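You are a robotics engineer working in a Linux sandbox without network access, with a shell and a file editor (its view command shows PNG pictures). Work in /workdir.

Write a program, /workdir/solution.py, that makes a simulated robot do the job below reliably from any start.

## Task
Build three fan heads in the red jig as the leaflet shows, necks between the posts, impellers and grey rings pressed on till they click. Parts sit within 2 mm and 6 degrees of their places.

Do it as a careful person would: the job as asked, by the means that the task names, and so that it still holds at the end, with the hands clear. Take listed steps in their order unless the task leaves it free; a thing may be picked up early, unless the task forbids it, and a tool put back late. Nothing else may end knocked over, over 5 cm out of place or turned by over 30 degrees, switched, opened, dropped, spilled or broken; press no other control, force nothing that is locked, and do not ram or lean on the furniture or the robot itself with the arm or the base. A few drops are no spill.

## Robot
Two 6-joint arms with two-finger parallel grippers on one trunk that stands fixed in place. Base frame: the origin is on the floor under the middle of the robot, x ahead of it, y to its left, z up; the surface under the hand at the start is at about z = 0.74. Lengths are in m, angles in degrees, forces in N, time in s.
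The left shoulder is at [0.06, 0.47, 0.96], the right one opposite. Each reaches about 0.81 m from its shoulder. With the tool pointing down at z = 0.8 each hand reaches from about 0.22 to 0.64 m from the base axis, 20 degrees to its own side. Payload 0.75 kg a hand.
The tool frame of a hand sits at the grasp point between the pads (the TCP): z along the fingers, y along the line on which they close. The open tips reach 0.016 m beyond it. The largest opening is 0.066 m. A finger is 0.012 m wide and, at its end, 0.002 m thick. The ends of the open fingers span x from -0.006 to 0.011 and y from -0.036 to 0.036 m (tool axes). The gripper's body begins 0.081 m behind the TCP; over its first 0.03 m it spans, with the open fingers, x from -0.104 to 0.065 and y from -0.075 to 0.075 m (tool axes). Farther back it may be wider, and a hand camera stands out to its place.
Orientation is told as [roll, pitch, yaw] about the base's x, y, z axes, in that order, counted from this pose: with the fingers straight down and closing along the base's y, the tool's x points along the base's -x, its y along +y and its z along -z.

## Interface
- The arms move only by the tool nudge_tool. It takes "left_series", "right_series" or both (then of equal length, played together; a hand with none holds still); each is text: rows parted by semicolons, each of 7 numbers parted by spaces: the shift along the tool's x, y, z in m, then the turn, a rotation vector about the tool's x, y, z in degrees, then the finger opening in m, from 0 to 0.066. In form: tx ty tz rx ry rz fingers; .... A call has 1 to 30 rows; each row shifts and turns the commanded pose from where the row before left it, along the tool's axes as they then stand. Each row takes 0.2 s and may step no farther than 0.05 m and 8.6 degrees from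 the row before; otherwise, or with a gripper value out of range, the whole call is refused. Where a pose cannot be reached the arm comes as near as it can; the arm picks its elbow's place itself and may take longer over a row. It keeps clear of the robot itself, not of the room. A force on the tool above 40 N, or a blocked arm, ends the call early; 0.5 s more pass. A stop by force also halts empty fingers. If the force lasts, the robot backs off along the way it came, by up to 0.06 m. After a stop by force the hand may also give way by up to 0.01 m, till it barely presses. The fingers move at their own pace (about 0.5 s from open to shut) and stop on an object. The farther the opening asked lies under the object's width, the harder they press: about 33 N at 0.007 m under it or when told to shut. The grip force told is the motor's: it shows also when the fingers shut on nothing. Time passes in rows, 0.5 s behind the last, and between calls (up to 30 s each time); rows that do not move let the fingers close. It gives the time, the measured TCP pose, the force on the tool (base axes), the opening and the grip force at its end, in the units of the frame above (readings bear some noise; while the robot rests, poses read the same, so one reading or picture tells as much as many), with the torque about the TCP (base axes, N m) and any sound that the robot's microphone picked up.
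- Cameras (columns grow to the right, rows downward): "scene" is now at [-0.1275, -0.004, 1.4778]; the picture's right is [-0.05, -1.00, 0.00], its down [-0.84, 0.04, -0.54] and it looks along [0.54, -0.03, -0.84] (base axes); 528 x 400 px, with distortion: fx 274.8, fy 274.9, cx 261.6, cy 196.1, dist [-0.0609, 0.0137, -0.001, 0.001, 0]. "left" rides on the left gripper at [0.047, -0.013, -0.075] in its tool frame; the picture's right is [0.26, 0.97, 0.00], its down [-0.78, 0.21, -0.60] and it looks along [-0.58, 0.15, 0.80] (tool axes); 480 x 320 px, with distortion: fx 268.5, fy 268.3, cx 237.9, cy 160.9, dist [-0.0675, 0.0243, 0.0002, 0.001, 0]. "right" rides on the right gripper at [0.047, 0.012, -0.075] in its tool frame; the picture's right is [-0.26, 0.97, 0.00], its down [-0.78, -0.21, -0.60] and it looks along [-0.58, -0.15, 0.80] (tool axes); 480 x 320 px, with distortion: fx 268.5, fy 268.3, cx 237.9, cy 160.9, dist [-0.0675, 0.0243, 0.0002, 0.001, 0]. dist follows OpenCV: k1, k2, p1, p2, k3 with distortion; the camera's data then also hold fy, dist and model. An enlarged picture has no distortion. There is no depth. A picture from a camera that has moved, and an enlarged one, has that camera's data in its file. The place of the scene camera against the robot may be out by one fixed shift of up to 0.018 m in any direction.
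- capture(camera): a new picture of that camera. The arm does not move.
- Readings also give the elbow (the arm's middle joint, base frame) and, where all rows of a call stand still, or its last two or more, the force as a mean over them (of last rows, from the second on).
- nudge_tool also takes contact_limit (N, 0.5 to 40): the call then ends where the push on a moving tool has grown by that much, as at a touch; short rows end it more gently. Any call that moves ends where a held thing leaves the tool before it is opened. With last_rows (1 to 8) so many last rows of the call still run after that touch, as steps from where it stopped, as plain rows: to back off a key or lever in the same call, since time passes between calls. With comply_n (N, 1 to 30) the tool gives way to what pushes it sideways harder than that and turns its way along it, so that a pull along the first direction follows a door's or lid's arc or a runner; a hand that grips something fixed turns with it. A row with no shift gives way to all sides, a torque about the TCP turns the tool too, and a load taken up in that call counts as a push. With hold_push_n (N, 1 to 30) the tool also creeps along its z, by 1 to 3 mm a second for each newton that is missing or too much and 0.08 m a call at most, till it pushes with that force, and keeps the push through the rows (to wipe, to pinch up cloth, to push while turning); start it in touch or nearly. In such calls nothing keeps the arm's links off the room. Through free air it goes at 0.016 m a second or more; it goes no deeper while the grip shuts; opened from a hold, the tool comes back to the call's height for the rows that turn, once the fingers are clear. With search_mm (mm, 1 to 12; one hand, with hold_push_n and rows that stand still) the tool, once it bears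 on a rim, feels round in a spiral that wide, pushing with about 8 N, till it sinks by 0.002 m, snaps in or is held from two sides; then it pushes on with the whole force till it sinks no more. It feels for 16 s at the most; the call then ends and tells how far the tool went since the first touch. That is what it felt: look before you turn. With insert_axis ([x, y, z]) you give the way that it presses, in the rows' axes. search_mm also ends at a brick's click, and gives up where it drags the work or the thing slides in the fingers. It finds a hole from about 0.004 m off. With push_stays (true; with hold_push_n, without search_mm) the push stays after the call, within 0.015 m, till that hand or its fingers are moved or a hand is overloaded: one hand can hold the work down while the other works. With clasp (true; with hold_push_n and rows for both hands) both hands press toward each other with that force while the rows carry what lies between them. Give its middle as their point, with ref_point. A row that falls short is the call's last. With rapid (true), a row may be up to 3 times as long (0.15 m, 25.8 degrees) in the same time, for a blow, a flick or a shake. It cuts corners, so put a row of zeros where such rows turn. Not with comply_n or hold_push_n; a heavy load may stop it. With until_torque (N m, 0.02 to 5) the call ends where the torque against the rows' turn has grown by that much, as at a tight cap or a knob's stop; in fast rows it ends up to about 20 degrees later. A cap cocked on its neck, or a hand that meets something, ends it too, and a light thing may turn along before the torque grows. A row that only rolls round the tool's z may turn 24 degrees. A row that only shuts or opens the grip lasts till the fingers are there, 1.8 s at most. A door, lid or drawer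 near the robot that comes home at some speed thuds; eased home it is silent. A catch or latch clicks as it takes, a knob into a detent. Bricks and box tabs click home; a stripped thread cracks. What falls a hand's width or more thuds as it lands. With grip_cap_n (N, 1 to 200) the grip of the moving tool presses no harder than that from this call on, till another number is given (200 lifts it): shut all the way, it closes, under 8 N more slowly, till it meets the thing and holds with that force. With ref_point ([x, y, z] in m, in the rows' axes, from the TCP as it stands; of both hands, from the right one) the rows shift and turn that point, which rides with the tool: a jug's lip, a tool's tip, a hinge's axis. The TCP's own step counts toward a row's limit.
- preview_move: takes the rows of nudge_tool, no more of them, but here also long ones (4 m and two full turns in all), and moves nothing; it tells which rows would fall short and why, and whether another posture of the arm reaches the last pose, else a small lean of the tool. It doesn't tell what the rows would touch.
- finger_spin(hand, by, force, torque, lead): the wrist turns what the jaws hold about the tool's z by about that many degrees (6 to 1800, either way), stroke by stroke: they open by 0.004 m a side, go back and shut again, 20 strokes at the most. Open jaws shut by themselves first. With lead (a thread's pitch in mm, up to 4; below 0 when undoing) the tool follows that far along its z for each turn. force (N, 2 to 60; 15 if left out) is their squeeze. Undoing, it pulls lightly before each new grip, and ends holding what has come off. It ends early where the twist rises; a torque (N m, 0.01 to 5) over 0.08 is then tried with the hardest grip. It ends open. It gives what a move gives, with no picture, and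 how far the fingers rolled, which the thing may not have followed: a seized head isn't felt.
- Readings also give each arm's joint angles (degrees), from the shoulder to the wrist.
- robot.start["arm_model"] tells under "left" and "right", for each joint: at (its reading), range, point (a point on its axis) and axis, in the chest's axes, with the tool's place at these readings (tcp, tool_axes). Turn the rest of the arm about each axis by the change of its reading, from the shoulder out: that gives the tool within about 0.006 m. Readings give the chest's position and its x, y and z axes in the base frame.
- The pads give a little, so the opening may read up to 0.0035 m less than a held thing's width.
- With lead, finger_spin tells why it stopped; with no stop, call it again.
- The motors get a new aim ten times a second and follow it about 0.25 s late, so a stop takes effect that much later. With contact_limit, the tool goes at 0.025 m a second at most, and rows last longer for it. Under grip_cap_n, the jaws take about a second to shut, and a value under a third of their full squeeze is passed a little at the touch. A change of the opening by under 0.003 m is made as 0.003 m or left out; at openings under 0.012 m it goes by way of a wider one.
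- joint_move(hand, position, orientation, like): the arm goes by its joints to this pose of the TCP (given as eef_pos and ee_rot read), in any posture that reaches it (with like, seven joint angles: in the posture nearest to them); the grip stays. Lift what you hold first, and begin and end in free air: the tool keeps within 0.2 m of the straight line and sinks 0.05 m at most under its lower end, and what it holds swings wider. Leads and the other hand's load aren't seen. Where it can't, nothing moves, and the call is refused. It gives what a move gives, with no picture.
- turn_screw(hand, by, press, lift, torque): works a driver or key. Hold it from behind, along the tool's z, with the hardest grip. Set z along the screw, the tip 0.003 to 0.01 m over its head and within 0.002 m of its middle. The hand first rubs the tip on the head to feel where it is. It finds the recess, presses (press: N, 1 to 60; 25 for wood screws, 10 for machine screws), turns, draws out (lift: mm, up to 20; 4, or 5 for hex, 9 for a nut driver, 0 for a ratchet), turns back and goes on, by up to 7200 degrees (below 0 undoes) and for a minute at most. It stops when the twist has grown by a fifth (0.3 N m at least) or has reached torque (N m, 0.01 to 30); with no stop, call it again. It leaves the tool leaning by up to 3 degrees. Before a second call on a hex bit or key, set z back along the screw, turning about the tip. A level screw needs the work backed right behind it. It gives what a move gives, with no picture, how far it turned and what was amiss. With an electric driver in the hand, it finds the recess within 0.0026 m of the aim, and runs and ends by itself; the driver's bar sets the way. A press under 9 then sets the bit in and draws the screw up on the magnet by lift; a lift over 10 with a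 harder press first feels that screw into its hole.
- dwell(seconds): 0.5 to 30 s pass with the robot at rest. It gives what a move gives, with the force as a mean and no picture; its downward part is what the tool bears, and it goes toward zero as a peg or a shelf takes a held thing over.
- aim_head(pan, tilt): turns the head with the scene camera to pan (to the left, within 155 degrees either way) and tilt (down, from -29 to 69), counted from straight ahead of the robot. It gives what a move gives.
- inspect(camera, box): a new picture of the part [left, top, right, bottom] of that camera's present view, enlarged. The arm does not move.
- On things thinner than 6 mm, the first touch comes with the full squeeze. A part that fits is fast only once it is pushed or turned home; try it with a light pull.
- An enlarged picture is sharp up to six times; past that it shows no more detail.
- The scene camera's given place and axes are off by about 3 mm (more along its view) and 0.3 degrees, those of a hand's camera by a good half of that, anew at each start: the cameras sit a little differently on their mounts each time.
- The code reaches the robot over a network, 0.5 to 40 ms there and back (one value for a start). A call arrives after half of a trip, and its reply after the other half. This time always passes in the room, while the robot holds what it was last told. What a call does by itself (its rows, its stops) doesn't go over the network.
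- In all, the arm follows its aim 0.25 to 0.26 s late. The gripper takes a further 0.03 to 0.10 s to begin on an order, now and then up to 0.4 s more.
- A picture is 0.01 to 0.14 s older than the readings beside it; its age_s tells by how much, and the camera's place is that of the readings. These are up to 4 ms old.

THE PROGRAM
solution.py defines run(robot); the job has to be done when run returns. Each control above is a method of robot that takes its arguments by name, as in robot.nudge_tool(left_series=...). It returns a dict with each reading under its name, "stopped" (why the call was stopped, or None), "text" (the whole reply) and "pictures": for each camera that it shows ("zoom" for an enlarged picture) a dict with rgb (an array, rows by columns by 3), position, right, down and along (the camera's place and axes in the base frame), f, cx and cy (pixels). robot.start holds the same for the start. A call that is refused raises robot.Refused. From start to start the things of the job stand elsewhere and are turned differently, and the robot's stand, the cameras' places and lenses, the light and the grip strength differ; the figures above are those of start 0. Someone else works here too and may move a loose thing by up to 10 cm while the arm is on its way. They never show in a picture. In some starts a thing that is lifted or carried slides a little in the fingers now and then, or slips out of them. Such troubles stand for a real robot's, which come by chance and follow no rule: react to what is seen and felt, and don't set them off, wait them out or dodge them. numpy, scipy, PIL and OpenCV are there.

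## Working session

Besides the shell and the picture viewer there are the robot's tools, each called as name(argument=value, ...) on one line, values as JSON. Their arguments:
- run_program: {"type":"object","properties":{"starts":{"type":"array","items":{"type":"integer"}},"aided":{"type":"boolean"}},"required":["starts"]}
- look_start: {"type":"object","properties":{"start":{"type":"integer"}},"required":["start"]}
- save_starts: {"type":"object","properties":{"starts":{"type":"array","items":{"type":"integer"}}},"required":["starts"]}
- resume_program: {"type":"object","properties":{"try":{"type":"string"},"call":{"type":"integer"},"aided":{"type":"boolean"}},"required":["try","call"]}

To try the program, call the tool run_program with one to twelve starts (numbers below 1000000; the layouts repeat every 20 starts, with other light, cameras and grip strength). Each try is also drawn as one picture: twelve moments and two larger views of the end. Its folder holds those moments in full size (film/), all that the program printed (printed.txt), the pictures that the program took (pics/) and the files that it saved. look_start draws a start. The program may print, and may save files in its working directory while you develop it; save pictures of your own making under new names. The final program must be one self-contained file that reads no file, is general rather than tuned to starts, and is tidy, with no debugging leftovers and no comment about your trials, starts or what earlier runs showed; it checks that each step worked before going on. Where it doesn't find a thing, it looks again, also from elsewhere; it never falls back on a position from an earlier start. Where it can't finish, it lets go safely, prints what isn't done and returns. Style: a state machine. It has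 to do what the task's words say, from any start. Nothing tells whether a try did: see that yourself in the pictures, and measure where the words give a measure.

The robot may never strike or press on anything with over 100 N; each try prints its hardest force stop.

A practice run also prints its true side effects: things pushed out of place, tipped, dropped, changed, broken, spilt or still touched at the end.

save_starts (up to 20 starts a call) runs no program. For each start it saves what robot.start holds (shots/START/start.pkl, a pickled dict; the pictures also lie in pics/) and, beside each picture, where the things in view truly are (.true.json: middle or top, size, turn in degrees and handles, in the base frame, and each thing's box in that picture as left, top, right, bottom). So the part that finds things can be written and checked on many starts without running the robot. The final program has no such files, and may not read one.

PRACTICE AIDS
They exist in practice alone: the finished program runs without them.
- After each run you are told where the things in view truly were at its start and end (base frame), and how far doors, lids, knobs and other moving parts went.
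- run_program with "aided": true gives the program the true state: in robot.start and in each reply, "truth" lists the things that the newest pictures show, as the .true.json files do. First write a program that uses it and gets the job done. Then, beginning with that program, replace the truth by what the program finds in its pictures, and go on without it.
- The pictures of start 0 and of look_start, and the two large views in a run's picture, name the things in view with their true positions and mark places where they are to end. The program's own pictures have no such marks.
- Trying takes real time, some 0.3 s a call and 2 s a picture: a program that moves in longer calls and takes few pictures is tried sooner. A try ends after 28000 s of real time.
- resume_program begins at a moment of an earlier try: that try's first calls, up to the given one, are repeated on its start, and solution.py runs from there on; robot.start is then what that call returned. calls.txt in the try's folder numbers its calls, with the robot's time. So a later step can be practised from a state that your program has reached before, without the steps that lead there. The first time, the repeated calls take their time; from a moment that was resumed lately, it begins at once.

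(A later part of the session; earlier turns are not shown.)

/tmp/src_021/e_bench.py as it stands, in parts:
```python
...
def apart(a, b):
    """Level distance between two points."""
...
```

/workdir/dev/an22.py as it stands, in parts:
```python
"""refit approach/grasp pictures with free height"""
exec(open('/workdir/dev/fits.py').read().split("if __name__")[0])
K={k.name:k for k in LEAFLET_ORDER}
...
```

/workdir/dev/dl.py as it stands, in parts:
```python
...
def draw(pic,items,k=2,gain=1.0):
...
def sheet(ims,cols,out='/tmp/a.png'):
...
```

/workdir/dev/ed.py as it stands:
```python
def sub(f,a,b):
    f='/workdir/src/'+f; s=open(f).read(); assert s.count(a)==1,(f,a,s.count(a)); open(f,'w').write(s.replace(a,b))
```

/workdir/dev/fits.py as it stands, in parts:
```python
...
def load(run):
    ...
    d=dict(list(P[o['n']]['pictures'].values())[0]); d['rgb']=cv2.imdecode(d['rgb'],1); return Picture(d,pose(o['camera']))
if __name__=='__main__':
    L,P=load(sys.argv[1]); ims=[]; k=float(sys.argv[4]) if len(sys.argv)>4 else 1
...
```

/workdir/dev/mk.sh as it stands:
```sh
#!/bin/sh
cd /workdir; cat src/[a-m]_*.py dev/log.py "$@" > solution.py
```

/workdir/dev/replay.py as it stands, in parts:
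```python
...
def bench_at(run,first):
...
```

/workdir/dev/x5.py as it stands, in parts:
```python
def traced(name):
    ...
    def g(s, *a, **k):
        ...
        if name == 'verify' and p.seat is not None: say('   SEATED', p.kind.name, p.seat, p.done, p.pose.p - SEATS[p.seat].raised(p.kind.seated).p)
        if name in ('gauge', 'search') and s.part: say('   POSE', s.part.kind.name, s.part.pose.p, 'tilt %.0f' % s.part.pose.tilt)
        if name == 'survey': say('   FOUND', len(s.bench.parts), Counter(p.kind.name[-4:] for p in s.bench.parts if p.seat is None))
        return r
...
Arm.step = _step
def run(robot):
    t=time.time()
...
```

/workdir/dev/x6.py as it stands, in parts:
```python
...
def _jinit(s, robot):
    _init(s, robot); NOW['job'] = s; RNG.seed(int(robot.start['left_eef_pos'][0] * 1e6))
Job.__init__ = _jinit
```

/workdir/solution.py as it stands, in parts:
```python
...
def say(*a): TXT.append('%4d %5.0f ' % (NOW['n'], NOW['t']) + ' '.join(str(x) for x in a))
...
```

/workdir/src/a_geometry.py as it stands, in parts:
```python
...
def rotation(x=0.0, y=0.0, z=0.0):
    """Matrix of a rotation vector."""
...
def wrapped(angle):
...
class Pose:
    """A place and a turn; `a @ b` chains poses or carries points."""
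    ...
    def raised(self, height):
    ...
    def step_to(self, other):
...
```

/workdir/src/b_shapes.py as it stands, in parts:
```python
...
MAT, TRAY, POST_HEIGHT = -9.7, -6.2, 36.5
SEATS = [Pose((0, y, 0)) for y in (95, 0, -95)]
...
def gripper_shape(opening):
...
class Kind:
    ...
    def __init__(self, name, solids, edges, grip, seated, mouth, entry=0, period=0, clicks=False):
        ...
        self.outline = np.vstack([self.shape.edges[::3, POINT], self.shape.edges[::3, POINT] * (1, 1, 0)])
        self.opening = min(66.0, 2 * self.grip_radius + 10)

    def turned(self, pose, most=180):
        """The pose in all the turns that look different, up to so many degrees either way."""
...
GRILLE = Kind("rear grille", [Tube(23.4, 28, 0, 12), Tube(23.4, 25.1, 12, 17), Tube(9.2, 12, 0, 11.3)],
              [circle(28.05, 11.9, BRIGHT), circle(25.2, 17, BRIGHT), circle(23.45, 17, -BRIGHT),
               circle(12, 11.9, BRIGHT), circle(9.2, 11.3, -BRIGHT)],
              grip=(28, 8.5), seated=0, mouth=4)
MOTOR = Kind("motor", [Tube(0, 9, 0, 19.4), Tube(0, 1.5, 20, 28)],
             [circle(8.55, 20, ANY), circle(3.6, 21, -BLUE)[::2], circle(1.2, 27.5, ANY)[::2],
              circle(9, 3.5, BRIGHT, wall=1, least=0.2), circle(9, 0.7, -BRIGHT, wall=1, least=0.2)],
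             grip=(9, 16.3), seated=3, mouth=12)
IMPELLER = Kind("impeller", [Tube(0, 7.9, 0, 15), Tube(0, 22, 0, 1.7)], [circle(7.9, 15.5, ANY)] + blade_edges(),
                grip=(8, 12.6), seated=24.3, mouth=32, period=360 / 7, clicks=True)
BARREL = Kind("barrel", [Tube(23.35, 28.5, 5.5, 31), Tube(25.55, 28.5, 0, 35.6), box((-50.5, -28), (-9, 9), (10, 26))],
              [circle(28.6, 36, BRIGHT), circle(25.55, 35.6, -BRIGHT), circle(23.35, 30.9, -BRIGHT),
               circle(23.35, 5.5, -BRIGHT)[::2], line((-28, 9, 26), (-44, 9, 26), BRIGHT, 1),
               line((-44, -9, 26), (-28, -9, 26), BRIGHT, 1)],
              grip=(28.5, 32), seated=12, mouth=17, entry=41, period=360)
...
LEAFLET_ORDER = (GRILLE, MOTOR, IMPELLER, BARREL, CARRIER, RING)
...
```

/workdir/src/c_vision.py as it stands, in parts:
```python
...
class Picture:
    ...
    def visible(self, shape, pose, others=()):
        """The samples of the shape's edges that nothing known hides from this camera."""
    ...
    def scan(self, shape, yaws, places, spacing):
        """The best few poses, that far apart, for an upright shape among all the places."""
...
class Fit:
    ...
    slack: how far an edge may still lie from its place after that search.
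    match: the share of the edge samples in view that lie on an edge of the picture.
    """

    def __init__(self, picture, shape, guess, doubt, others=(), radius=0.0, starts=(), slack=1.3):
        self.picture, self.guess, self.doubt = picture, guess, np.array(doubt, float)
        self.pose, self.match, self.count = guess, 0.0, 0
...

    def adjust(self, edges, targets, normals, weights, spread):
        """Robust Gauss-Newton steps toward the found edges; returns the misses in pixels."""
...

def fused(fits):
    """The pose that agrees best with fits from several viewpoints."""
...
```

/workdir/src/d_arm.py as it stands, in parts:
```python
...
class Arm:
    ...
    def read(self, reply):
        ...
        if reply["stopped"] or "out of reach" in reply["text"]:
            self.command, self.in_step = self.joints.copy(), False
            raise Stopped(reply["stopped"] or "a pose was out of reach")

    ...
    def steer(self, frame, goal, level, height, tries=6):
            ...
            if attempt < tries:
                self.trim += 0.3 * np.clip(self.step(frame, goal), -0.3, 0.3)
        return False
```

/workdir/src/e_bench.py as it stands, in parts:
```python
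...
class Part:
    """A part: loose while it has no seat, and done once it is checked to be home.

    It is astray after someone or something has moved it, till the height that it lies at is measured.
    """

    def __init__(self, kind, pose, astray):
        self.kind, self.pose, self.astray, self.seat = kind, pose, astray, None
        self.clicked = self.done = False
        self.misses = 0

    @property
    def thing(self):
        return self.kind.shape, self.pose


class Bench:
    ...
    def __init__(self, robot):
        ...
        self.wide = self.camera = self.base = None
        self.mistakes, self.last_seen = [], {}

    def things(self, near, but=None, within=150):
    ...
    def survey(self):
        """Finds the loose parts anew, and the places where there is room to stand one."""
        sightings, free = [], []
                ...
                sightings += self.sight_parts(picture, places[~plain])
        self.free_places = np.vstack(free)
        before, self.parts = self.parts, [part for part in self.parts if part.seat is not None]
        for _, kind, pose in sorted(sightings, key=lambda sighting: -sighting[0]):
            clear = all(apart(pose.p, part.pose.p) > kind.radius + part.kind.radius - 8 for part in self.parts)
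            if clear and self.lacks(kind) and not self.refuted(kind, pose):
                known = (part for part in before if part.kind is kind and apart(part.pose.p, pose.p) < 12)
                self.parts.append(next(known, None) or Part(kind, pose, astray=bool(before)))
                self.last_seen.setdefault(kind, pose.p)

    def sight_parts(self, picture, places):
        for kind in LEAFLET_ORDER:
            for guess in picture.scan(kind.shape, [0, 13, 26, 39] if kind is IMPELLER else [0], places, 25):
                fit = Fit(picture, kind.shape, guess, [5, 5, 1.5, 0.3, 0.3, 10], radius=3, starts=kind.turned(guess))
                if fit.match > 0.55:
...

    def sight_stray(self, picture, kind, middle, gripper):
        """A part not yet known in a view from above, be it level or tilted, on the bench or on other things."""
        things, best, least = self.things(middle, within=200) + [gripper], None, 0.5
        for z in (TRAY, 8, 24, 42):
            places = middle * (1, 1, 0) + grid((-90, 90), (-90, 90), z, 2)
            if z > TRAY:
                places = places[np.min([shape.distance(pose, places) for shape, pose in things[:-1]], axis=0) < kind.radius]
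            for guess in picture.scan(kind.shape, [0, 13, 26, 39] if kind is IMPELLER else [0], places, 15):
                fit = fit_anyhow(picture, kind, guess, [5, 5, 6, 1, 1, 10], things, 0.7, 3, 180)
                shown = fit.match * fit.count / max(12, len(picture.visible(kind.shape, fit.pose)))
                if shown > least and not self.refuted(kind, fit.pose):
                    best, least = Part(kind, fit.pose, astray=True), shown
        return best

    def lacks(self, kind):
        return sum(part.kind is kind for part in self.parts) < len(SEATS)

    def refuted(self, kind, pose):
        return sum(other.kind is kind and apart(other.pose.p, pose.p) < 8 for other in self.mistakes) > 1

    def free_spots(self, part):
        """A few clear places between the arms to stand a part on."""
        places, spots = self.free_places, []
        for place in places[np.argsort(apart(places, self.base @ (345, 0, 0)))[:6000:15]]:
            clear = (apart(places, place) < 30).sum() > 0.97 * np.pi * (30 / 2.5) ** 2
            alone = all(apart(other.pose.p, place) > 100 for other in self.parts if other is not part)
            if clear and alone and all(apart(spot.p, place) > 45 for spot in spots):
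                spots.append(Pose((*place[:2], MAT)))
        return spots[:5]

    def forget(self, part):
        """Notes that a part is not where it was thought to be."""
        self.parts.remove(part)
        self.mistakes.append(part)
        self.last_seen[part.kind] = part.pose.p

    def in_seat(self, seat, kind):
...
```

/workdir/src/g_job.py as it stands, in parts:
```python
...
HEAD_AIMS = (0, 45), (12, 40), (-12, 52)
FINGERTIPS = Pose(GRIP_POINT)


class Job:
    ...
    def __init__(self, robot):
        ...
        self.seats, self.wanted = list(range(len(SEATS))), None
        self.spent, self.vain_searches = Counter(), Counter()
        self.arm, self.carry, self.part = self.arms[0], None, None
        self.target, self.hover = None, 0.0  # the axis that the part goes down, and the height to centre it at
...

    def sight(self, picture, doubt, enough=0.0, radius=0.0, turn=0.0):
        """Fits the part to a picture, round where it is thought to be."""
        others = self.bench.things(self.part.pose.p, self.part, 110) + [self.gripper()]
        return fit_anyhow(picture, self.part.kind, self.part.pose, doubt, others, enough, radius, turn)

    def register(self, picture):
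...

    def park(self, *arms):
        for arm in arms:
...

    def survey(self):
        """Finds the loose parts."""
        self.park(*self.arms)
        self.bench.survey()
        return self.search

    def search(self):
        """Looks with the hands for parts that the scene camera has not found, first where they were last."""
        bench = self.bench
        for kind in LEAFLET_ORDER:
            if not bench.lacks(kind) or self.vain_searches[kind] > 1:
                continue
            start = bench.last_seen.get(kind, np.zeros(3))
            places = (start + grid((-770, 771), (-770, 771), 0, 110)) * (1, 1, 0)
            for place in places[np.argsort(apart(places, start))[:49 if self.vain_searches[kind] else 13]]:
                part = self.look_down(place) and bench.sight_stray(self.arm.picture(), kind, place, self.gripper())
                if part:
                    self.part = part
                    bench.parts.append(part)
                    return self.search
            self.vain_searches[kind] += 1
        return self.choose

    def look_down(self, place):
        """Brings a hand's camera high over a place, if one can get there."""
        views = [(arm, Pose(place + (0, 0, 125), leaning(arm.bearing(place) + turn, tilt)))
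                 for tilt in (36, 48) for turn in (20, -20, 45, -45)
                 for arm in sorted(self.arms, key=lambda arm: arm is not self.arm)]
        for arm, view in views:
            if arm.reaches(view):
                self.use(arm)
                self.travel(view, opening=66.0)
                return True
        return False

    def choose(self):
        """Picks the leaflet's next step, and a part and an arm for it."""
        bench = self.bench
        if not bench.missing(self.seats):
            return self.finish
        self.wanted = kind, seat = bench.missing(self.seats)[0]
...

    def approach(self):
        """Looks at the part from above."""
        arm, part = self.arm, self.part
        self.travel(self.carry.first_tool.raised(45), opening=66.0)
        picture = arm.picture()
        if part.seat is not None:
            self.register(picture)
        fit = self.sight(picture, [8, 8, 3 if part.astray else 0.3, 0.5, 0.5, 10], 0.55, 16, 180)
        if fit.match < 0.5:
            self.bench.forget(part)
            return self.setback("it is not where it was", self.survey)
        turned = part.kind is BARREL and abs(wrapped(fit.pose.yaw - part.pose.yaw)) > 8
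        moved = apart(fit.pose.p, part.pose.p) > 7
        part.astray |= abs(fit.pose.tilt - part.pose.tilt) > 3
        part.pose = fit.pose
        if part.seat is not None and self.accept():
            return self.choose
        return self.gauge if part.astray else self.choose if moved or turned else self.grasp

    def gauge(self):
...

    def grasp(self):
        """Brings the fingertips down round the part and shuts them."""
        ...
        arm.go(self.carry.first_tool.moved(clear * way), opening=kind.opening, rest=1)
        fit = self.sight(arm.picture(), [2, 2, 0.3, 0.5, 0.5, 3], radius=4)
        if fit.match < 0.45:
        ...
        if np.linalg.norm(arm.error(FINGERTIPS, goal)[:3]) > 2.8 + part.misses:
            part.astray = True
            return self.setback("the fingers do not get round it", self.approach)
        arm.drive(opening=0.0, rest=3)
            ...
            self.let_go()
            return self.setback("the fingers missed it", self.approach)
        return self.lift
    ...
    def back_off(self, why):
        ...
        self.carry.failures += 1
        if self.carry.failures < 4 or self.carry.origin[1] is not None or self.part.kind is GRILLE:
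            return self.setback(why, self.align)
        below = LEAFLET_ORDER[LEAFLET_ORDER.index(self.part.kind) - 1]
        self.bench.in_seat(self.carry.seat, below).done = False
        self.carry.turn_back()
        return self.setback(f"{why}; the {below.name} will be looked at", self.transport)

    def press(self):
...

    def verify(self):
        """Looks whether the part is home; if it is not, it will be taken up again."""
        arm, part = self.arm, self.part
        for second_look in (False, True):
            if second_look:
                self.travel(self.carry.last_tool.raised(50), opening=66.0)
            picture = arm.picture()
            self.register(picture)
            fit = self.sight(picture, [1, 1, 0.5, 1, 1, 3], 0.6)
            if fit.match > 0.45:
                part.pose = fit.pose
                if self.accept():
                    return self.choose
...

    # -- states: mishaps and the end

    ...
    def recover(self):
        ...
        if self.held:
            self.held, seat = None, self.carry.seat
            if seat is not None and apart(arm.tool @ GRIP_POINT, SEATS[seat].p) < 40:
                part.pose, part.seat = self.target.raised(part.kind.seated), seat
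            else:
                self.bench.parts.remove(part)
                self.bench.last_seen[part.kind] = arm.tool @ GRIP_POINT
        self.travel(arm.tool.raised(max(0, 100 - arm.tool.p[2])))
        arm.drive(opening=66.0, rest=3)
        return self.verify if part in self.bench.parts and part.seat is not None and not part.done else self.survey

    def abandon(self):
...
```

```bash
cd /workdir; cp -r src /tmp/src_022; cat > /tmp/e.py <<'E'
exec(open('/workdir/dev/ed.py').read())
# ---- arm
sub('d_arm.py',"self.trim += 0.3 * np.clip(self.step(frame, goal), -0.3, 0.3)","self.trim = np.clip(self.trim + 0.3 * self.step(frame, goal).clip(-0.3, 0.3), -0.4, 0.4)")
sub('d_arm.py',"            self.command, self.in_step = self.joints.copy(), False\n","            self.command, self.trim, self.in_step = self.joints.copy(), np.zeros(6), False\n")
# ---- vision
sub('c_vision.py','''    match: the share of the edge samples in view that lie on an edge of the picture.
''','''    match: the share of the edge samples in view that lie on an edge of the picture.
    proof: the same, but counting the samples that other things hide as well.
''')
sub('c_vision.py',"self.picture, self.guess, self.doubt = picture, guess, np.array(doubt, float)","self.picture, self.shape, self.guess, self.doubt = picture, shape, guess, np.array(doubt, float)")
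sub('c_vision.py','''    def adjust(self, edges, targets''','''    @property
    def proof(self):
        return self.match * self.count / max(12, len(self.picture.visible(self.shape, self.pose)))

    def adjust(self, edges, targets''')
s=open('/workdir/src/c_vision.py').read()
s=s[:s.index('def fused(fits)')]+'''def triangulate(views, kind, guess):
    """The pose of a part that agrees best with pictures from several sides, and the proof for it.

    views: pairs of a picture and the things that may hide the part in it.
    """
    pose = max((fit_anyhow(picture, kind, guess, [4, 4, 6, 3, 3, 10], others, 0.7, 6, 180) for picture, others in views),
               key=lambda fit: fit.match).pose
    for radius, doubt in ((6, [3, 3, 5, 4, 4, 5]), (1, [1, 1, 2, 2, 2, 2]), (1, [1, 1, 0.5, 0.5, 0.5, 1])):
        fits = [Fit(picture, kind.shape, pose, doubt, others, radius) for picture, others in views]
        good = [fit for fit in fits if fit.match > 0.4]
        if not good:
            return guess, 0.0
        firmness = sum(fit.firmness for fit in good) + np.diag(np.array(doubt, float) ** -2)
        pose = pose.moved(np.linalg.solve(firmness, sum(fit.firmness @ pose.step_to(fit.pose) for fit in good)))
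    return pose, np.median([fit.proof for fit in fits])
'''
open('/workdir/src/c_vision.py','w').write(s)
# ---- bench
sub('e_bench.py','''    """A part: loose while it has no seat, and done once it is checked to be home.

    It is astray after someone or something has moved it, till the height that it lies at is measured.
    """

    def __init__(self, kind, pose, astray):
        self.kind, self.pose, self.astray, self.seat = kind, pose, astray, None
''','''    """A part: loose while it has no seat, and done once it is checked to be home."""

    def __init__(self, kind, pose):
        self.kind, self.pose, self.seat = kind, pose, None
''')
sub('e_bench.py','"""Finds the loose parts anew, and the places where there is room to stand one."""','"""Notes where there is room to stand a part, and returns the likeliest of the parts that are lacking."""')
sub('e_bench.py','''        self.free_places = np.vstack(free)
        before, self.parts = self.parts, [part for part in self.parts if part.seat is not None]
        for _, kind, pose in sorted(sightings, key=lambda sighting: -sighting[0]):
            clear = all(apart(pose.p, part.pose.p) > kind.radius + part.kind.radius - 8 for part in self.parts)
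            if clear and self.lacks(kind) and not self.refuted(kind, pose):
                known = (part for part in before if part.kind is kind and apart(part.pose.p, pose.p) < 12)
                self.parts.append(next(known, None) or Part(kind, pose, astray=bool(before)))
                self.last_seen.setdefault(kind, pose.p)

    def sight_parts(self, picture, places):
        for kind in LEAFLET_ORDER:
            for guess in picture.scan(kind.shape, [0, 13, 26, 39] if kind is IMPELLER else [0], places, 25):
''','''        self.free_places, self.mirages, found = np.vstack(free), [], []
        for _, kind, pose in sorted(sightings, key=lambda sighting: -sighting[0]):
            clear = all(apart(pose.p, part.pose.p) > kind.radius + part.kind.radius - 8 for part in self.parts + found)
            if clear and self.lacks(kind) > sum(part.kind is kind for part in found):
                found.append(Part(kind, pose))
                self.last_seen.setdefault(kind, pose.p)
        return found

    def sight_parts(self, picture, places):
        for kind in filter(self.lacks, LEAFLET_ORDER):
            for guess in picture.scan(kind.shape, kind.yaws, places, 25):
''')
s=open('/workdir/src/e_bench.py').read()
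a,b=s.index('    def sight_stray'),s.index('    def free_spots')
s=s[:a]+'''    def sight_stray(self, picture, kind, middle, gripper):
        """A part not yet known in a view from above, be it level or tilted, on the bench or on other things."""
        things, fits = self.things(middle, within=200), []
        for z in (TRAY, 8, 24, 42):
            places = middle * (1, 1, 0) + grid((-90, 90), (-90, 90), z, 2)
            if z > TRAY:
                places = places[np.min([shape.distance(pose, places) for shape, pose in things], axis=0) < kind.radius]
            fits += [Fit(picture, kind.shape, guess, [5, 5, 6, 1, 1, 10], things + [gripper], 3)
                     for guess in picture.scan(kind.shape, kind.yaws, places[self.unexplained(kind, places)], 15)]
        fits = [fit_anyhow(picture, kind, fit.pose, fit.doubt, things + [gripper], 0.7, 3, 180)
                for fit in sorted(fits, key=lambda fit: -fit.proof)[:6]]
        fits = [fit for fit in fits if fit.proof > 0.45 and self.unexplained(kind, fit.pose.p)]
        return Part(kind, max(fits, key=lambda fit: fit.proof).pose) if fits else None

    def unexplained(self, kind, places, but=None):
        """At which places a sighting is not merely that of a known part.  Any part has details like a motor's."""
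        fresh = np.ones(places.shape[:-1], bool)
        for part in self.parts + self.mirages:
            distance, rise = apart(places, part.pose.p), np.abs(places[..., 2] - part.pose.p[2])
            if part is not but and kind is MOTOR:
                fresh &= distance > part.kind.radius + 5
            elif part is not but and part.kind is kind:
                fresh &= (distance > kind.radius / 2) | (rise > kind.height - 2)
        return fresh

    def lacks(self, kind):
        return len(SEATS) - sum(part.kind is kind for part in self.parts)

'''+s[b:]
open('/workdir/src/e_bench.py','w').write(s)
sub('e_bench.py',"        self.mistakes, self.last_seen = [], {}\n","        self.mirages, self.last_seen = [], {}\n")
sub('e_bench.py','''    def forget(self, part):
        """Notes that a part is not where it was thought to be."""
        self.parts.remove(part)
        self.mistakes.append(part)
        self.last_seen[part.kind] = part.pose.p
''','''    def lose(self, part):
        """Notes that a part is no longer where it was."""
        self.parts.remove(part)
        self.last_seen[part.kind] = part.pose.p
''')
sub('b_shapes.py',"        self.opening = min(66.0, 2 * self.grip_radius + 10)\n","        self.opening = min(66.0, 2 * self.grip_radius + 10)\n        self.yaws = np.arange(4) * period / 4 if 0 < period < 360 else [0]  # enough to spot it by\n")
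# ---- job
s=open('/workdir/src/g_job.py').read()
a,b=s.index('    def survey(self)'),s.index('    def choose(self)')
s=s[:a]+'''    def survey(self):
        """Looks over the bench.  A part that turns up after the start may lie at any height, so it is only a hint."""
        bench = self.bench
        self.park(*self.arms)
        found = bench.survey()
        if self.wanted is None:
            bench.parts += found
        self.lookouts = [(part.kind, part.pose.p) for part in found]
        for kind in filter(bench.lacks, LEAFLET_ORDER):
            start = bench.last_seen.get(kind, np.zeros(3))
            places = start + grid((-770, 771), (-770, 771), 0, 110)
            count = SEARCH_SIZES.get(self.searches[kind], 0)
            self.lookouts += [(kind, place) for place in places[np.argsort(apart(places, start))[:count]]]
            self.searches[kind] += 1
        return self.search

    def search(self):
        """Looks down with a hand at one place after another, for the parts that are lacking."""
        while self.lookouts:
            kind, place = self.lookouts[0]
            if self.bench.lacks(kind) and self.look_down(place, 125):
                stray = self.bench.sight_stray(self.arm.picture(), kind, place, self.gripper())
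                if stray:
                    self.part = stray
                    self.bench.parts.append(stray)
                    return self.gauge
            self.lookouts.pop(0)
        return self.choose

    def gauge(self):
        """Measures from three sides how a part lies that has strayed, or that is in doubt."""
        bench, part, views = self.bench, self.part, []
        for way in (0, 120, 240):
            if self.look_down(part.pose.p + rotation(z=way) @ (32, 0, 0), max(85, part.pose.p[2] + part.kind.height + 60)):
                picture = self.arm.picture()
                self.register(picture)
                views.append((picture, self.surroundings()))
        pose, proof = triangulate(views, part.kind, part.pose) if views else (part.pose, 0.0)
        if proof > 0.45 and (part.seat is not None or bench.unexplained(part.kind, pose.p, part)):
            part.pose = pose if pose.tilt > 4 else Pose(pose.p, rotation(z=pose.yaw))
            self.searches[part.kind] = 0
            if part.seat is not None:
                self.accept()
            return self.search
        if not self.lookouts:
            bench.lose(part)
            return self.setback("it is not where it should be", self.survey)
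        bench.parts.remove(part)
        bench.mirages.append(part)
        return self.search

'''+s[b:]
a,b=s.index('    def approach(self)'),s.index('    def grasp(self)')
s=s[:a]+'''    def approach(self):
        """Looks at the part from above."""
        part = self.part
        self.travel(self.carry.first_tool.raised(45), opening=66.0)
        picture = self.arm.picture()
        if part.seat is not None:
            self.register(picture)
        fit = self.sight(picture, [8, 8, 1, 0.5, 0.5, 10], radius=16, turn=180)
        if fit.match < 0.5:
            self.bench.lose(part)
            return self.setback("it is not where it was", self.survey)
        turned = part.kind is BARREL and abs(wrapped(fit.pose.yaw - part.pose.yaw)) > 8
        moved = apart(fit.pose.p, part.pose.p) > 7
        part.pose = fit.pose
        if part.seat is not None and self.accept():
            return self.choose
        return self.choose if moved or turned else self.grasp

'''+s[b:]
a,b=s.index('    def verify(self)'),s.index('    # -- states: mishaps')
s=s[:a]+'''    def verify(self):
        """Looks whether the part is home; if it is not, it will be taken up again."""
        picture = self.arm.picture()
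        self.register(picture)
        fit = self.sight(picture, [1, 1, 0.5, 1, 1, 3], 0.6)
        if fit.match > 0.45:
            self.part.pose = fit.pose
            if self.accept():
                return self.choose
        return self.setback("it does not look home", self.gauge)

'''+s[b:]
open('/workdir/src/g_job.py','w').write(s)
sub('g_job.py',"FINGERTIPS = Pose(GRIP_POINT)\n","SEARCH_SIZES = {0: 13, 1: 49}  # places to look at, by the number of searches made in vain\nFINGERTIPS = Pose(GRIP_POINT)\n")
sub('g_job.py',"        self.spent, self.vain_searches = Counter(), Counter()\n","        self.spent, self.searches, self.lookouts = Counter(), Counter(), []\n")
sub('g_job.py','''    def sight(self, picture, doubt, enough=0.0, radius=0.0, turn=0.0):
        """Fits the part to a picture, round where it is thought to be."""
        others = self.bench.things(self.part.pose.p, self.part, 110) + [self.gripper()]
        return fit_anyhow(picture, self.part.kind, self.part.pose, doubt, others, enough, radius, turn)
''','''    def surroundings(self):
        return self.bench.things(self.part.pose.p, self.part, 110) + [self.gripper()]

    def sight(self, picture, doubt, enough=0.0, radius=0.0, turn=0.0):
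        """Fits the part to a picture, round where it is thought to be."""
        return fit_anyhow(picture, self.part.kind, self.part.pose, doubt, self.surroundings(), enough, radius, turn)
''')
sub('g_job.py','''    def park(self, *arms):''','''    def look_down(self, place, height):
        """Brings a hand's camera over a place, if one can get there."""
        views = [(arm, Pose((*place[:2], height), leaning(arm.bearing(place) + turn, tilt)))
                 for tilt in (36, 48) for turn in (20, -20, 45, -45)
                 for arm in sorted(self.arms, key=lambda arm: arm is not self.arm)]
        for arm, view in views:
            if arm.reaches(view):
                self.use(arm)
                self.travel(view, opening=66.0)
                return True
        return False

    def park(self, *arms):''')
sub('g_job.py',"fit = self.sight(arm.picture(), [2, 2, 0.3, 0.5, 0.5, 3], radius=4)","fit = self.sight(arm.picture(), [2, 2, 1, 0.5, 0.5, 3], radius=4)")
sub('g_job.py','''            part.astray = True
            return self.setback("the fingers do not get round it", self.approach)''','''            return self.setback("the fingers do not get round it", self.gauge)''')
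sub('g_job.py','return self.setback("the fingers missed it", self.approach)','return self.setback("the fingers missed it", self.gauge)')
sub('g_job.py','''        if self.carry.failures < 4 or self.carry.origin[1] is not None or self.part.kind is GRILLE:
            return self.setback(why, self.align)
        below = LEAFLET_ORDER[LEAFLET_ORDER.index(self.part.kind) - 1]
        self.bench.in_seat(self.carry.seat, below).done = False
        self.carry.turn_back()
        return self.setback(f"{why}; the {below.name} will be looked at", self.transport)
''','''        if self.carry.failures < 4 or self.carry.origin[1] is not None:
            return self.setback(why, self.align)
        below = self.bench.in_seat(self.carry.seat, LEAFLET_ORDER[LEAFLET_ORDER.index(self.part.kind) - 1])
        if below:
            below.done = False
        self.carry.turn_back()
        return self.setback(f"{why}; it is put back", self.transport)
''')
sub('g_job.py','''            self.held, seat = None, self.carry.seat
            if seat is not None and apart(arm.tool @ GRIP_POINT, SEATS[seat].p) < 40:
                part.pose, part.seat = self.target.raised(part.kind.seated), seat
            else:
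                self.bench.parts.remove(part)
                self.bench.last_seen[part.kind] = arm.tool @ GRIP_POINT
        self.travel(arm.tool.raised(max(0, 100 - arm.tool.p[2])))
        arm.drive(opening=66.0, rest=3)
        return self.verify if part in self.bench.parts and part.seat is not None and not part.done else self.survey
''','''            part.pose, self.held, seat = arm.tool @ self.held, None, self.carry.seat
            if seat is not None and apart(part.pose.p, SEATS[seat].p) < 12:
                part.pose, part.seat = self.target.raised(part.kind.seated), seat
            else:
                self.bench.lose(part)
        self.travel(arm.tool.raised(max(0, 100 - arm.tool.p[2])))
        arm.drive(opening=66.0, rest=3)
        return self.gauge if part in self.bench.parts and not part.done else self.survey
''')
E
python3 /tmp/e.py; sed -n '/def recover/,/def abandon/p' src/g_job.py
```

```text
    def recover(self):
        """Lifts the hand clear after a stop, and goes on from what it then holds."""
        arm, part = self.arm, self.part
        fitting = self.held and part.seat is not None
        if fitting:
            part.clicked |= arm.clicks > 0
            self.let_go()
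        for stopped in (arm for arm in self.arms if not arm.in_step):
            stopped.go(stopped.tool.raised(np.clip(120 - stopped.tool.p[2], 0, 15 if fitting else 45)))
            stopped.jump(stopped.command)
        if self.wanted is None:
            return self.begin
        if self.held and self.grips():
            return self.transport
        if self.held:
            part.pose, self.held, seat = arm.tool @ self.held, None, self.carry.seat
            if seat is not None and apart(part.pose.p, SEATS[seat].p) < 12:
                part.pose, part.seat = self.target.raised(part.kind.seated), seat
            else:
                self.bench.lose(part)
        self.travel(arm.tool.raised(max(0, 100 - arm.tool.p[2])))
        arm.drive(opening=66.0, rest=3)
        return self.gauge if part in self.bench.parts and not part.done else self.survey

    def abandon(self):
```

```bash
cd /workdir; cat > /tmp/e.py <<'E'
exec(open('/workdir/dev/ed.py').read())
sub('g_job.py',"part.pose, part.seat = self.target.raised(part.kind.seated), seat","part.pose, part.seat = SEATS[seat].raised(part.kind.seated), seat")
sub('g_job.py','''        if proof > 0.45 and (part.seat is not None or bench.unexplained(part.kind, pose.p, part)):
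''','''        if part.seat is None:
            credible = pose.p[2] > MAT - 5 and bench.unexplained(part.kind, pose.p, part)
        else:
            credible = pose.p[2] > part.kind.seated - 5
        if credible and proof > 0.45:
''')
sub('e_bench.py',"for z in (TRAY, 8, 24, 42):","for z in (TRAY, 8, 24, 42, 58):")
E
python3 /tmp/e.py; cat > dev/an23.py <<'E'
"""an23.py RUN [calls]: sight_stray again on the logged search pictures"""
import time
exec(open('/workdir/dev/fits.py').read().split("if __name__")[0])
from multiprocessing import Pool
K={k.name:k for k in LEAFLET_ORDER}
L,P=load(sys.argv[1]); first={}
for n,t,o in L:
    if n=='fit' and t in K and list(o['doubt'])==[5,5,6,1,1,10]: first.setdefault(o['n'],(t,o))
def one(c):
    t,o=first[c]; b=Bench(None); b.parts=[Part(K[a],pose(p)) for a,p in o['others'] if a in K]
    side=list(P[c]['pictures'])[0]; tool=pose(o['others'][-1][1]); grip=(gripper_shape(1000*P[c][side+'_width']),tool)
    pic=picture(P,o); t0=time.process_time(); s=b.sight_stray(pic,K[t],tool.p,grip); dt=time.process_time()-t0
    if not s: return '%d %s none %.0fs'%(c,t,dt),None
    f=Fit(pic,s.kind.shape,s.pose,[1,1,1,1,1,1],b.things(tool.p,within=200)+[grip])
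    im=draw(pic,[f],1); cv2.putText(im,str(c),(4,16),0,.55,(0,255,255),1)
    return '%d %s %s tilt %.0f yaw %.0f proof %.2f %.0fs'%(c,t,s.pose.p.round(1),s.pose.tilt,s.pose.yaw,f.proof,dt),im
calls=list(map(int,sys.argv[2].split(','))) if len(sys.argv)>2 else sorted(first)
with Pool(4) as p: R=p.map(one,calls)
for r,_ in R: print(r)
ims=[im for _,im in R if im is not None]
if ims: sheet(ims[:20],4)
E
nproc; export OMP_NUM_THREADS=1; time python3 dev/an23.py runs/022_start48
```

```text
2multiprocessing.pool.RemoteTraceback: 
"""
Traceback (most recent call last):
  File "/workdir/dev/an23.py", line 11, in one
    side=list(P[c]['pictures'])[0]; tool=pose(o['others'][-1][1]); grip=(gripper_shape(1000*P[c][side+'_width']),tool)
                                                                                            ~~~~^^^^^^^^^^^^^^^
KeyError: 'left_width'
"""

The above exception was the direct cause of the following exception:

Traceback (most recent call last):
  File "/workdir/dev/an23.py", line 18, in <module>
    with Pool(4) as p: R=p.map(one,calls)
                         ~~~~~^^^^^^^^^^^
KeyError: 'left_width'

real	0m1.281s
user	0m0.878s
sys	0m0.325s
```

```bash
cd /workdir; sed -i "s/1000\*P\[c\]\[side+'_width'\]/66/; s/Pool(4)/Pool(2)/" dev/an23.py; export OMP_NUM_THREADS=1; time python3 dev/an23.py runs/022_start48
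```

```text
260 barrel none 10s
358 barrel none 16s
360 barrel [-39.3 417.2   1.8] tilt 13 yaw -1 proof 0.45 10s
424 barrel none 17s
426 barrel none 11s
522 barrel none 13s
524 barrel none 14s
620 motor [-40.4 -85.7  23.6] tilt 0 yaw 1 proof 0.42 2s
624 barrel none 15s
641 motor none 2s
664 motor [ -34.3 -116.5   41.6] tilt 11 yaw 0 proof 0.47 2s
668 barrel none 11s
670 barrel none 14s
726 motor none 2s
756 motor none 2s
760 barrel none 15s
777 motor none 2s
783 barrel none 11s
840 motor none 2s
844 barrel none 16s
846 barrel [-38.4 417.3   2. ] tilt 14 yaw -2 proof 0.46 12s
922 barrel none 8s
924 barrel [-38.2 417.1   2.2] tilt 14 yaw 1 proof 0.47 15s
1026 barrel none 19s
1028 barrel none 12s
1103 barrel none 14s
1105 barrel none 14s
1130 barrel none 11s
1245 motor none 2s
1247 impeller [ 0.4 -0.5 19.4] tilt 2 yaw 30 proof 0.45 8s
1251 impeller none 8s
1253 barrel none 10s
1255 barrel [-38.2 417.6   1.8] tilt 14 yaw -1 proof 0.45 10s
1283 motor none 2s
1285 impeller [ 1.1  0.3 17.8] tilt 0 yaw 37 proof 0.57 7s
1291 barrel none 13s
1293 barrel none 11s
1321 motor none 2s
1323 impeller [ 0.8 -0.2 19.5] tilt 1 yaw 35 proof 0.56 8s
1341 motor none 2s
1343 impeller [ 0.7  0.3 18.2] tilt 1 yaw 37 proof 0.59 7s
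1347 impeller none 7s
1349 barrel none 12s
1351 barrel none 12s
1359 barrel none 8s
1361 barrel none 7s
1367 barrel [-39.5 418.6   1. ] tilt 13 yaw 57 proof 0.83 12s
1384 motor [-41.3 -22.9  32.9] tilt 0 yaw -5 proof 0.44 2s
1386 impeller [ 0.9  0.6 16.7] tilt 0 yaw 37 proof 0.59 7s
1392 barrel none 11s
1394 barrel none 11s
1413 motor [-45.2   3.   21. ] tilt 0 yaw 0 proof 0.41 2s
1415 impeller [ 0.9  0.1 18.6] tilt 0 yaw 37 proof 0.60 8s
1419 impeller none 7s
1421 barrel none 12s
1423 barrel none 14s
1440 impeller [ 0.8  0.4 19.6] tilt 1 yaw 37 proof 0.56 7s
1444 impeller none 7s
1446 barrel none 9s
1489 motor none 2s
1491 impeller [ 0.7  0.3 18.4] tilt 1 yaw 37 proof 0.59 7s
1495 impeller none 7s
1497 barrel none 13s
1525 motor none 2s
1527 impeller [ 0.8  0.3 17. ] tilt 0 yaw 37 proof 0.57 7s
1531 impeller none 7s
1535 barrel [-39.3 418.3   1.3] tilt 14 yaw 58 proof 0.86 13s
1616 motor none 2s
1618 impeller [ 0.9  0.3 18.2] tilt 1 yaw 37 proof 0.58 7s
1622 impeller none 8s
1704 motor none 2s
1714 impeller none 6s
1718 impeller none 5s
1724 grey ring [ 34.4 210.9  -3. ] tilt 1 yaw 0 proof 0.75 3s
real	5m45.994s
user	10m7.285s
sys	0m19.587s
```

```bash
cd /workdir; export OMP_NUM_THREADS=1; python3 dev/an23.py runs/022_start48 360,846,1367,1535,620,664,1247,1285,1384,1724,624,1130
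```

```text
360 barrel [-39.3 417.2   1.8] tilt 13 yaw -1 proof 0.45 10s
846 barrel [-38.4 417.3   2. ] tilt 14 yaw -2 proof 0.46 11s
1367 barrel [-39.5 418.6   1. ] tilt 13 yaw 57 proof 0.83 12s
1535 barrel [-39.3 418.3   1.3] tilt 14 yaw 58 proof 0.86 13s
620 motor [-40.4 -85.7  23.6] tilt 0 yaw 1 proof 0.42 2s
664 motor [ -34.3 -116.5   41.6] tilt 11 yaw 0 proof 0.47 2s
1247 impeller [ 0.4 -0.5 19.4] tilt 2 yaw 30 proof 0.45 8s
1285 impeller [ 1.1  0.3 17.8] tilt 0 yaw 37 proof 0.57 7s
1384 motor [-41.3 -22.9  32.9] tilt 0 yaw -5 proof 0.44 2s
1724 grey ring [ 34.4 210.9  -3. ] tilt 1 yaw 0 proof 0.75 3s
624 barrel none 15s
1130 barrel none 11s
```

View /tmp/a.png

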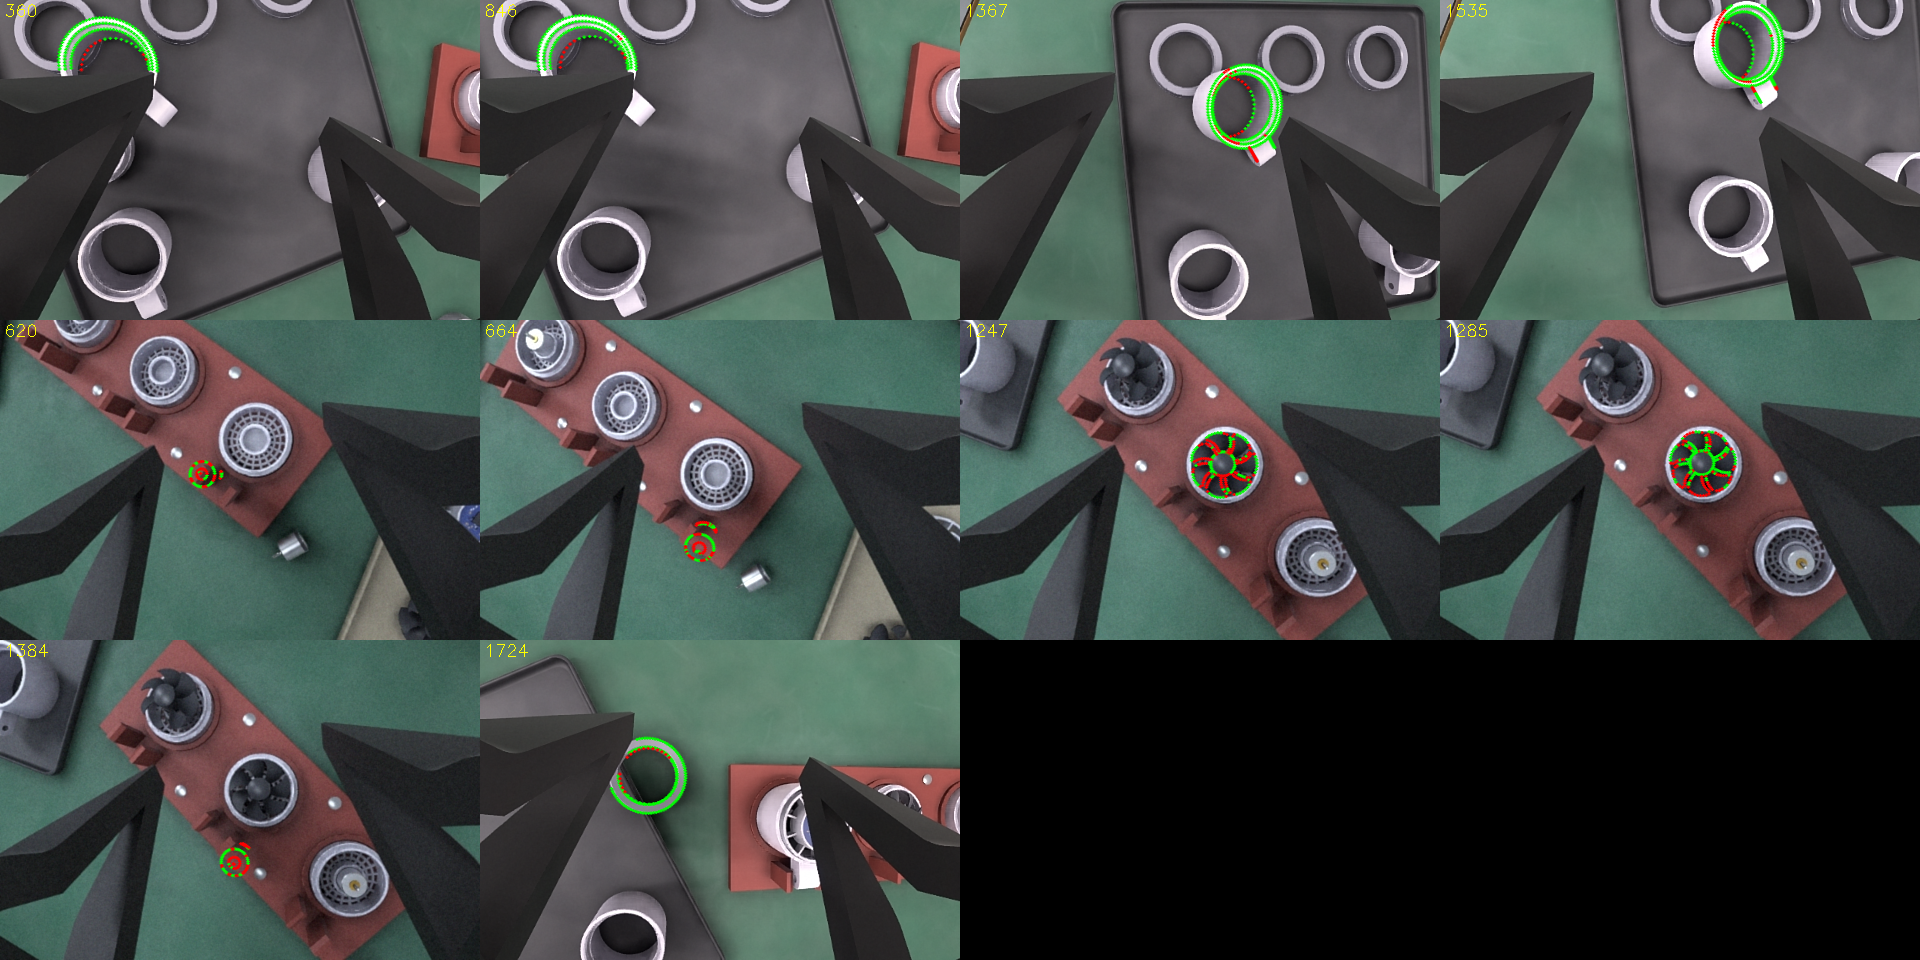

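```bash
cd /workdir; cat > /tmp/e.py <<'E'
exec(open('/workdir/dev/ed.py').read())
sub('c_vision.py',"key=lambda fit: fit.match).pose","key=lambda fit: fit.proof).pose")
E
python3 /tmp/e.py; cat dev/cover.py; cat > dev/an24.py <<'E'
"""time the planner"""
import time,cProfile
exec(open('/workdir/dev/replay.py').read().split("if __name__")[0])
run=sys.argv[1]
L=pickle.load(open(f'/workdir/runs/{run}/log.pkl','rb'))
first=[o['n'] for n,t,o in L if n=='inspect'][1]
b,r,L,C=bench_at(run,first); b.parts+=b.survey()
arms=[Arm(r,n) for n in('left','right')]
for a in arms: a.base=b.base
def go():
  for kind in LEAFLET_ORDER:
    for seat in (0,2):
        p=[p for p in b.parts if p.kind is kind][seat]; t=time.process_time(); c=plan_carry(b,arms,p,seat)
        print(kind.name,seat,c.arm.name,c.seat,c.tilt,c.first_heading,c.last_heading,'%.1f'%c.cost,'%.1fs'%(time.process_time()-t))
if len(sys.argv)>2: cProfile.run('go()',sort='cumtime')
else: go()
E
export OMP_NUM_THREADS=1; python3 dev/an24.py 021_start49 p | head -50 | cut -c1-130
```

```text
"""planner coverage for parts lying anywhere"""
exec(open('/workdir/dev/replay.py').read().split("if __name__")[0])
import time
b,r,L,C=bench_at(sys.argv[1],38); 
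b.free_places=b.base@grid((220,440),(-150,150),744,2.5); jx=b.base.inverse().p[0]
b.free_places=b.free_places[b.free_places[:,0]<-90]
A=[Arm(r,h) for h in ('left','right')]
for a in A: a.base=b.base
print(b.base.inverse().p)
for K,yaw in ((GRILLE,0),(BARREL,0),(BARREL,90),(BARREL,180)):
  for x,y in eval(sys.argv[2]):
    out=[]; t=time.time()
    for s in (0,2):
        p=Part(K,Pose(b.base@(x,y,740.3),rotation(z=yaw)),False); b.parts=[p]
        for i in range(3):
            c=plan_carry(b,A,p,s)
            if c is None: out.append('NONE'); break
            out.append('%s%s c%.0f t%d h%d/%d y%.0f'%(c.arm.name[0],c.seat,c.cost,c.tilt,c.first_heading,c.last_heading,c.goal.yaw)); p.pose=c.goal
            if c.seat is not None: break
    print(K.name[-6:],yaw,x,y,' | '.join(out),'%.0fs'%(time.time()-t))
rear grille 0 left 0 30 4 -4 4.0 1.7s
rear grille 2 left None 30 -12 -48 10.2 2.0s
motor 0 right None 26 8 44 9.7 2.1s
motor 2 right 2 21 -20 4 5.4 1.7s
impeller 0 right None 26 16 76 7.9 2.1s
impeller 2 right 2 26 -4 16 3.1 1.7s
barrel 0 left 0 30 -8 -8 2.3 1.6s
barrel 2 left None 30 -120 -120 9.7 2.2s
circuit board carrier 0 right 0 33 24 56 5.7 1.5s
circuit board carrier 2 right 2 30 28 48 1.5 1.4s
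grey ring 0 left 0 30 -52 -60 2.7 1.3s
grey ring 2 left None 30 -28 -68 9.5 1.8s
         8630248 function calls (8441666 primitive calls) in 21.543 seconds

   Ordered by: cumulative time

   ncalls  tottime  percall  cumtime  percall filename:lineno(function)
        1    0.000    0.000   21.543   21.543 {built-in method builtins.exec}
        1    0.000    0.000   21.543   21.543 <string>:1(<module>)
        1    0.000    0.000   21.543   21.543 an24.py:10(go)
       12    0.001    0.000   21.542    1.795 f_plan.py:61(plan_carry)
       29    0.000    0.000   14.654    0.505 f_plan.py:63(ways)
       58    0.355    0.006   14.646    0.253 f_plan.py:15(holds)
       12    0.070    0.006    6.858    0.572 e_bench.py:117(free_spots)
   105266    1.112    0.000    6.642    0.000 a_geometry.py:28(apart)
   360853    6.571    0.000    6.571    0.000 {method 'reduce' of 'numpy.ufunc' objects}
    70245    0.182    0.000    6.463    0.000 a_geometry.py:149(distance)
   117591    2.294    0.000    5.731    0.000 _linalg.py:2623(norm)
    54644    0.265    0.000    4.951    0.000 d_arm.py:71(reaches)
    66969    0.131    0.000    4.747    0.000 d_arm.py:59(joints_for)
    66969    1.511    0.000    3.802    0.000 d_arm.py:46(backward)
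    94167    0.781    0.000    3.684    0.000 a_geometry.py:95(distance)
    94167    0.037    0.000    2.903    0.000 {method 'max' of 'numpy.ndarray' objects}
    94167    0.025    0.000    2.866    0.000 _methods.py:41(_amax)
635444/446862    1.654    0.000    2.094    0.000 a_geometry.py:39(__matmul__)
   259239    0.335    0.000    1.721    0.000 a_geometry.py:15(rotation)
   124930    1.514    0.000    1.514    0.000 a_geometry.py:73(distance)
    41760    0.166    0.000    1.397    0.000 f_plan.py:9(holding)
   259239    1.386    0.000    1.386    0.000 {Rodrigues}
    41760    0.169    0.000    1.011    0.000 d_arm.py:16(leaning)
    66969    0.492    0.000    0.692    0.000 _index_tricks_impl.py:344(__getitem__)
     8196    0.017    0.000    0.631    0.000 {built-in method builtins.all}
   133938    0.109    0.000    0.531    0.000 fromnumeric.py:2241(clip)
    86400    0.032    0.000    0.508    0.000 e_bench.py:122(<genexpr>)
   191858    0.379    0.000    0.503    0.000 a_geometry.py:44(inverse)
   133950    0.058    0.000    0.430    0.000 fromnumeric.py:51(_wrapfunc)
    70245    0.053    0.000    0.415    0.000 fromnumeric.py:3190(min)
    70245    0.102    0.000    0.361    0.000 fromnumeric.py:69(_wrapreduction)
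   133938    0.100    0.000    0.342    0.000 {method 'clip' of 'numpy.generic' objects}
   435355    0.125    0.000    0.284    0.000 a_geometry.py:36(__init__)
```

```bash
cd /workdir; python3 - <<'E'
s=open('dev/x5.py').read()
s=s.replace("""if name in ('gauge', 'search') and s.part: say('   POSE', s.part.kind.name, s.part.pose.p, 'tilt %.0f' % s.part.pose.tilt)""",
"""if name == 'gauge' or name == 'search' and r.__name__ == 'gauge': say('   POSE', name, s.part.kind.name, s.part.pose.p, 'tilt %.0f yaw %.0f' % (s.part.pose.tilt, s.part.pose.yaw), s.part in s.bench.parts, s.part.seat, s.part.done)""")
s=s.replace("Counter(p.kind.name[-4:] for p in s.bench.parts if p.seat is None))","Counter(p.kind.name[-4:] for p in s.bench.parts if p.seat is None), [(k.name, p.round()) for k, p in s.lookouts[:2]])")
s=s.replace("def run(robot):","""_tri = triangulate
def triangulate(views, kind, guess):
    r = _tri(views, kind, guess); say('    triangulate', len(views), r[0].p, 'tilt %.0f proof %.2f' % (r[0].tilt, r[1])); return r
def run(robot):""")
open('dev/x5.py','w').write(s)
E
sed -i "s/RNG.seed(int(robot.start\['left_eef_pos'\]\[0\] \* 1e6))/RNG.seed(int(robot.start['left_eef_pos'][0] * 1e6) + 1)/" dev/x6.py
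sh dev/mk.sh dev/x5.py dev/x6.py; python3 -c "
import ast;ast.parse(open('solution.py').read())"
```

```text
(no output)
```

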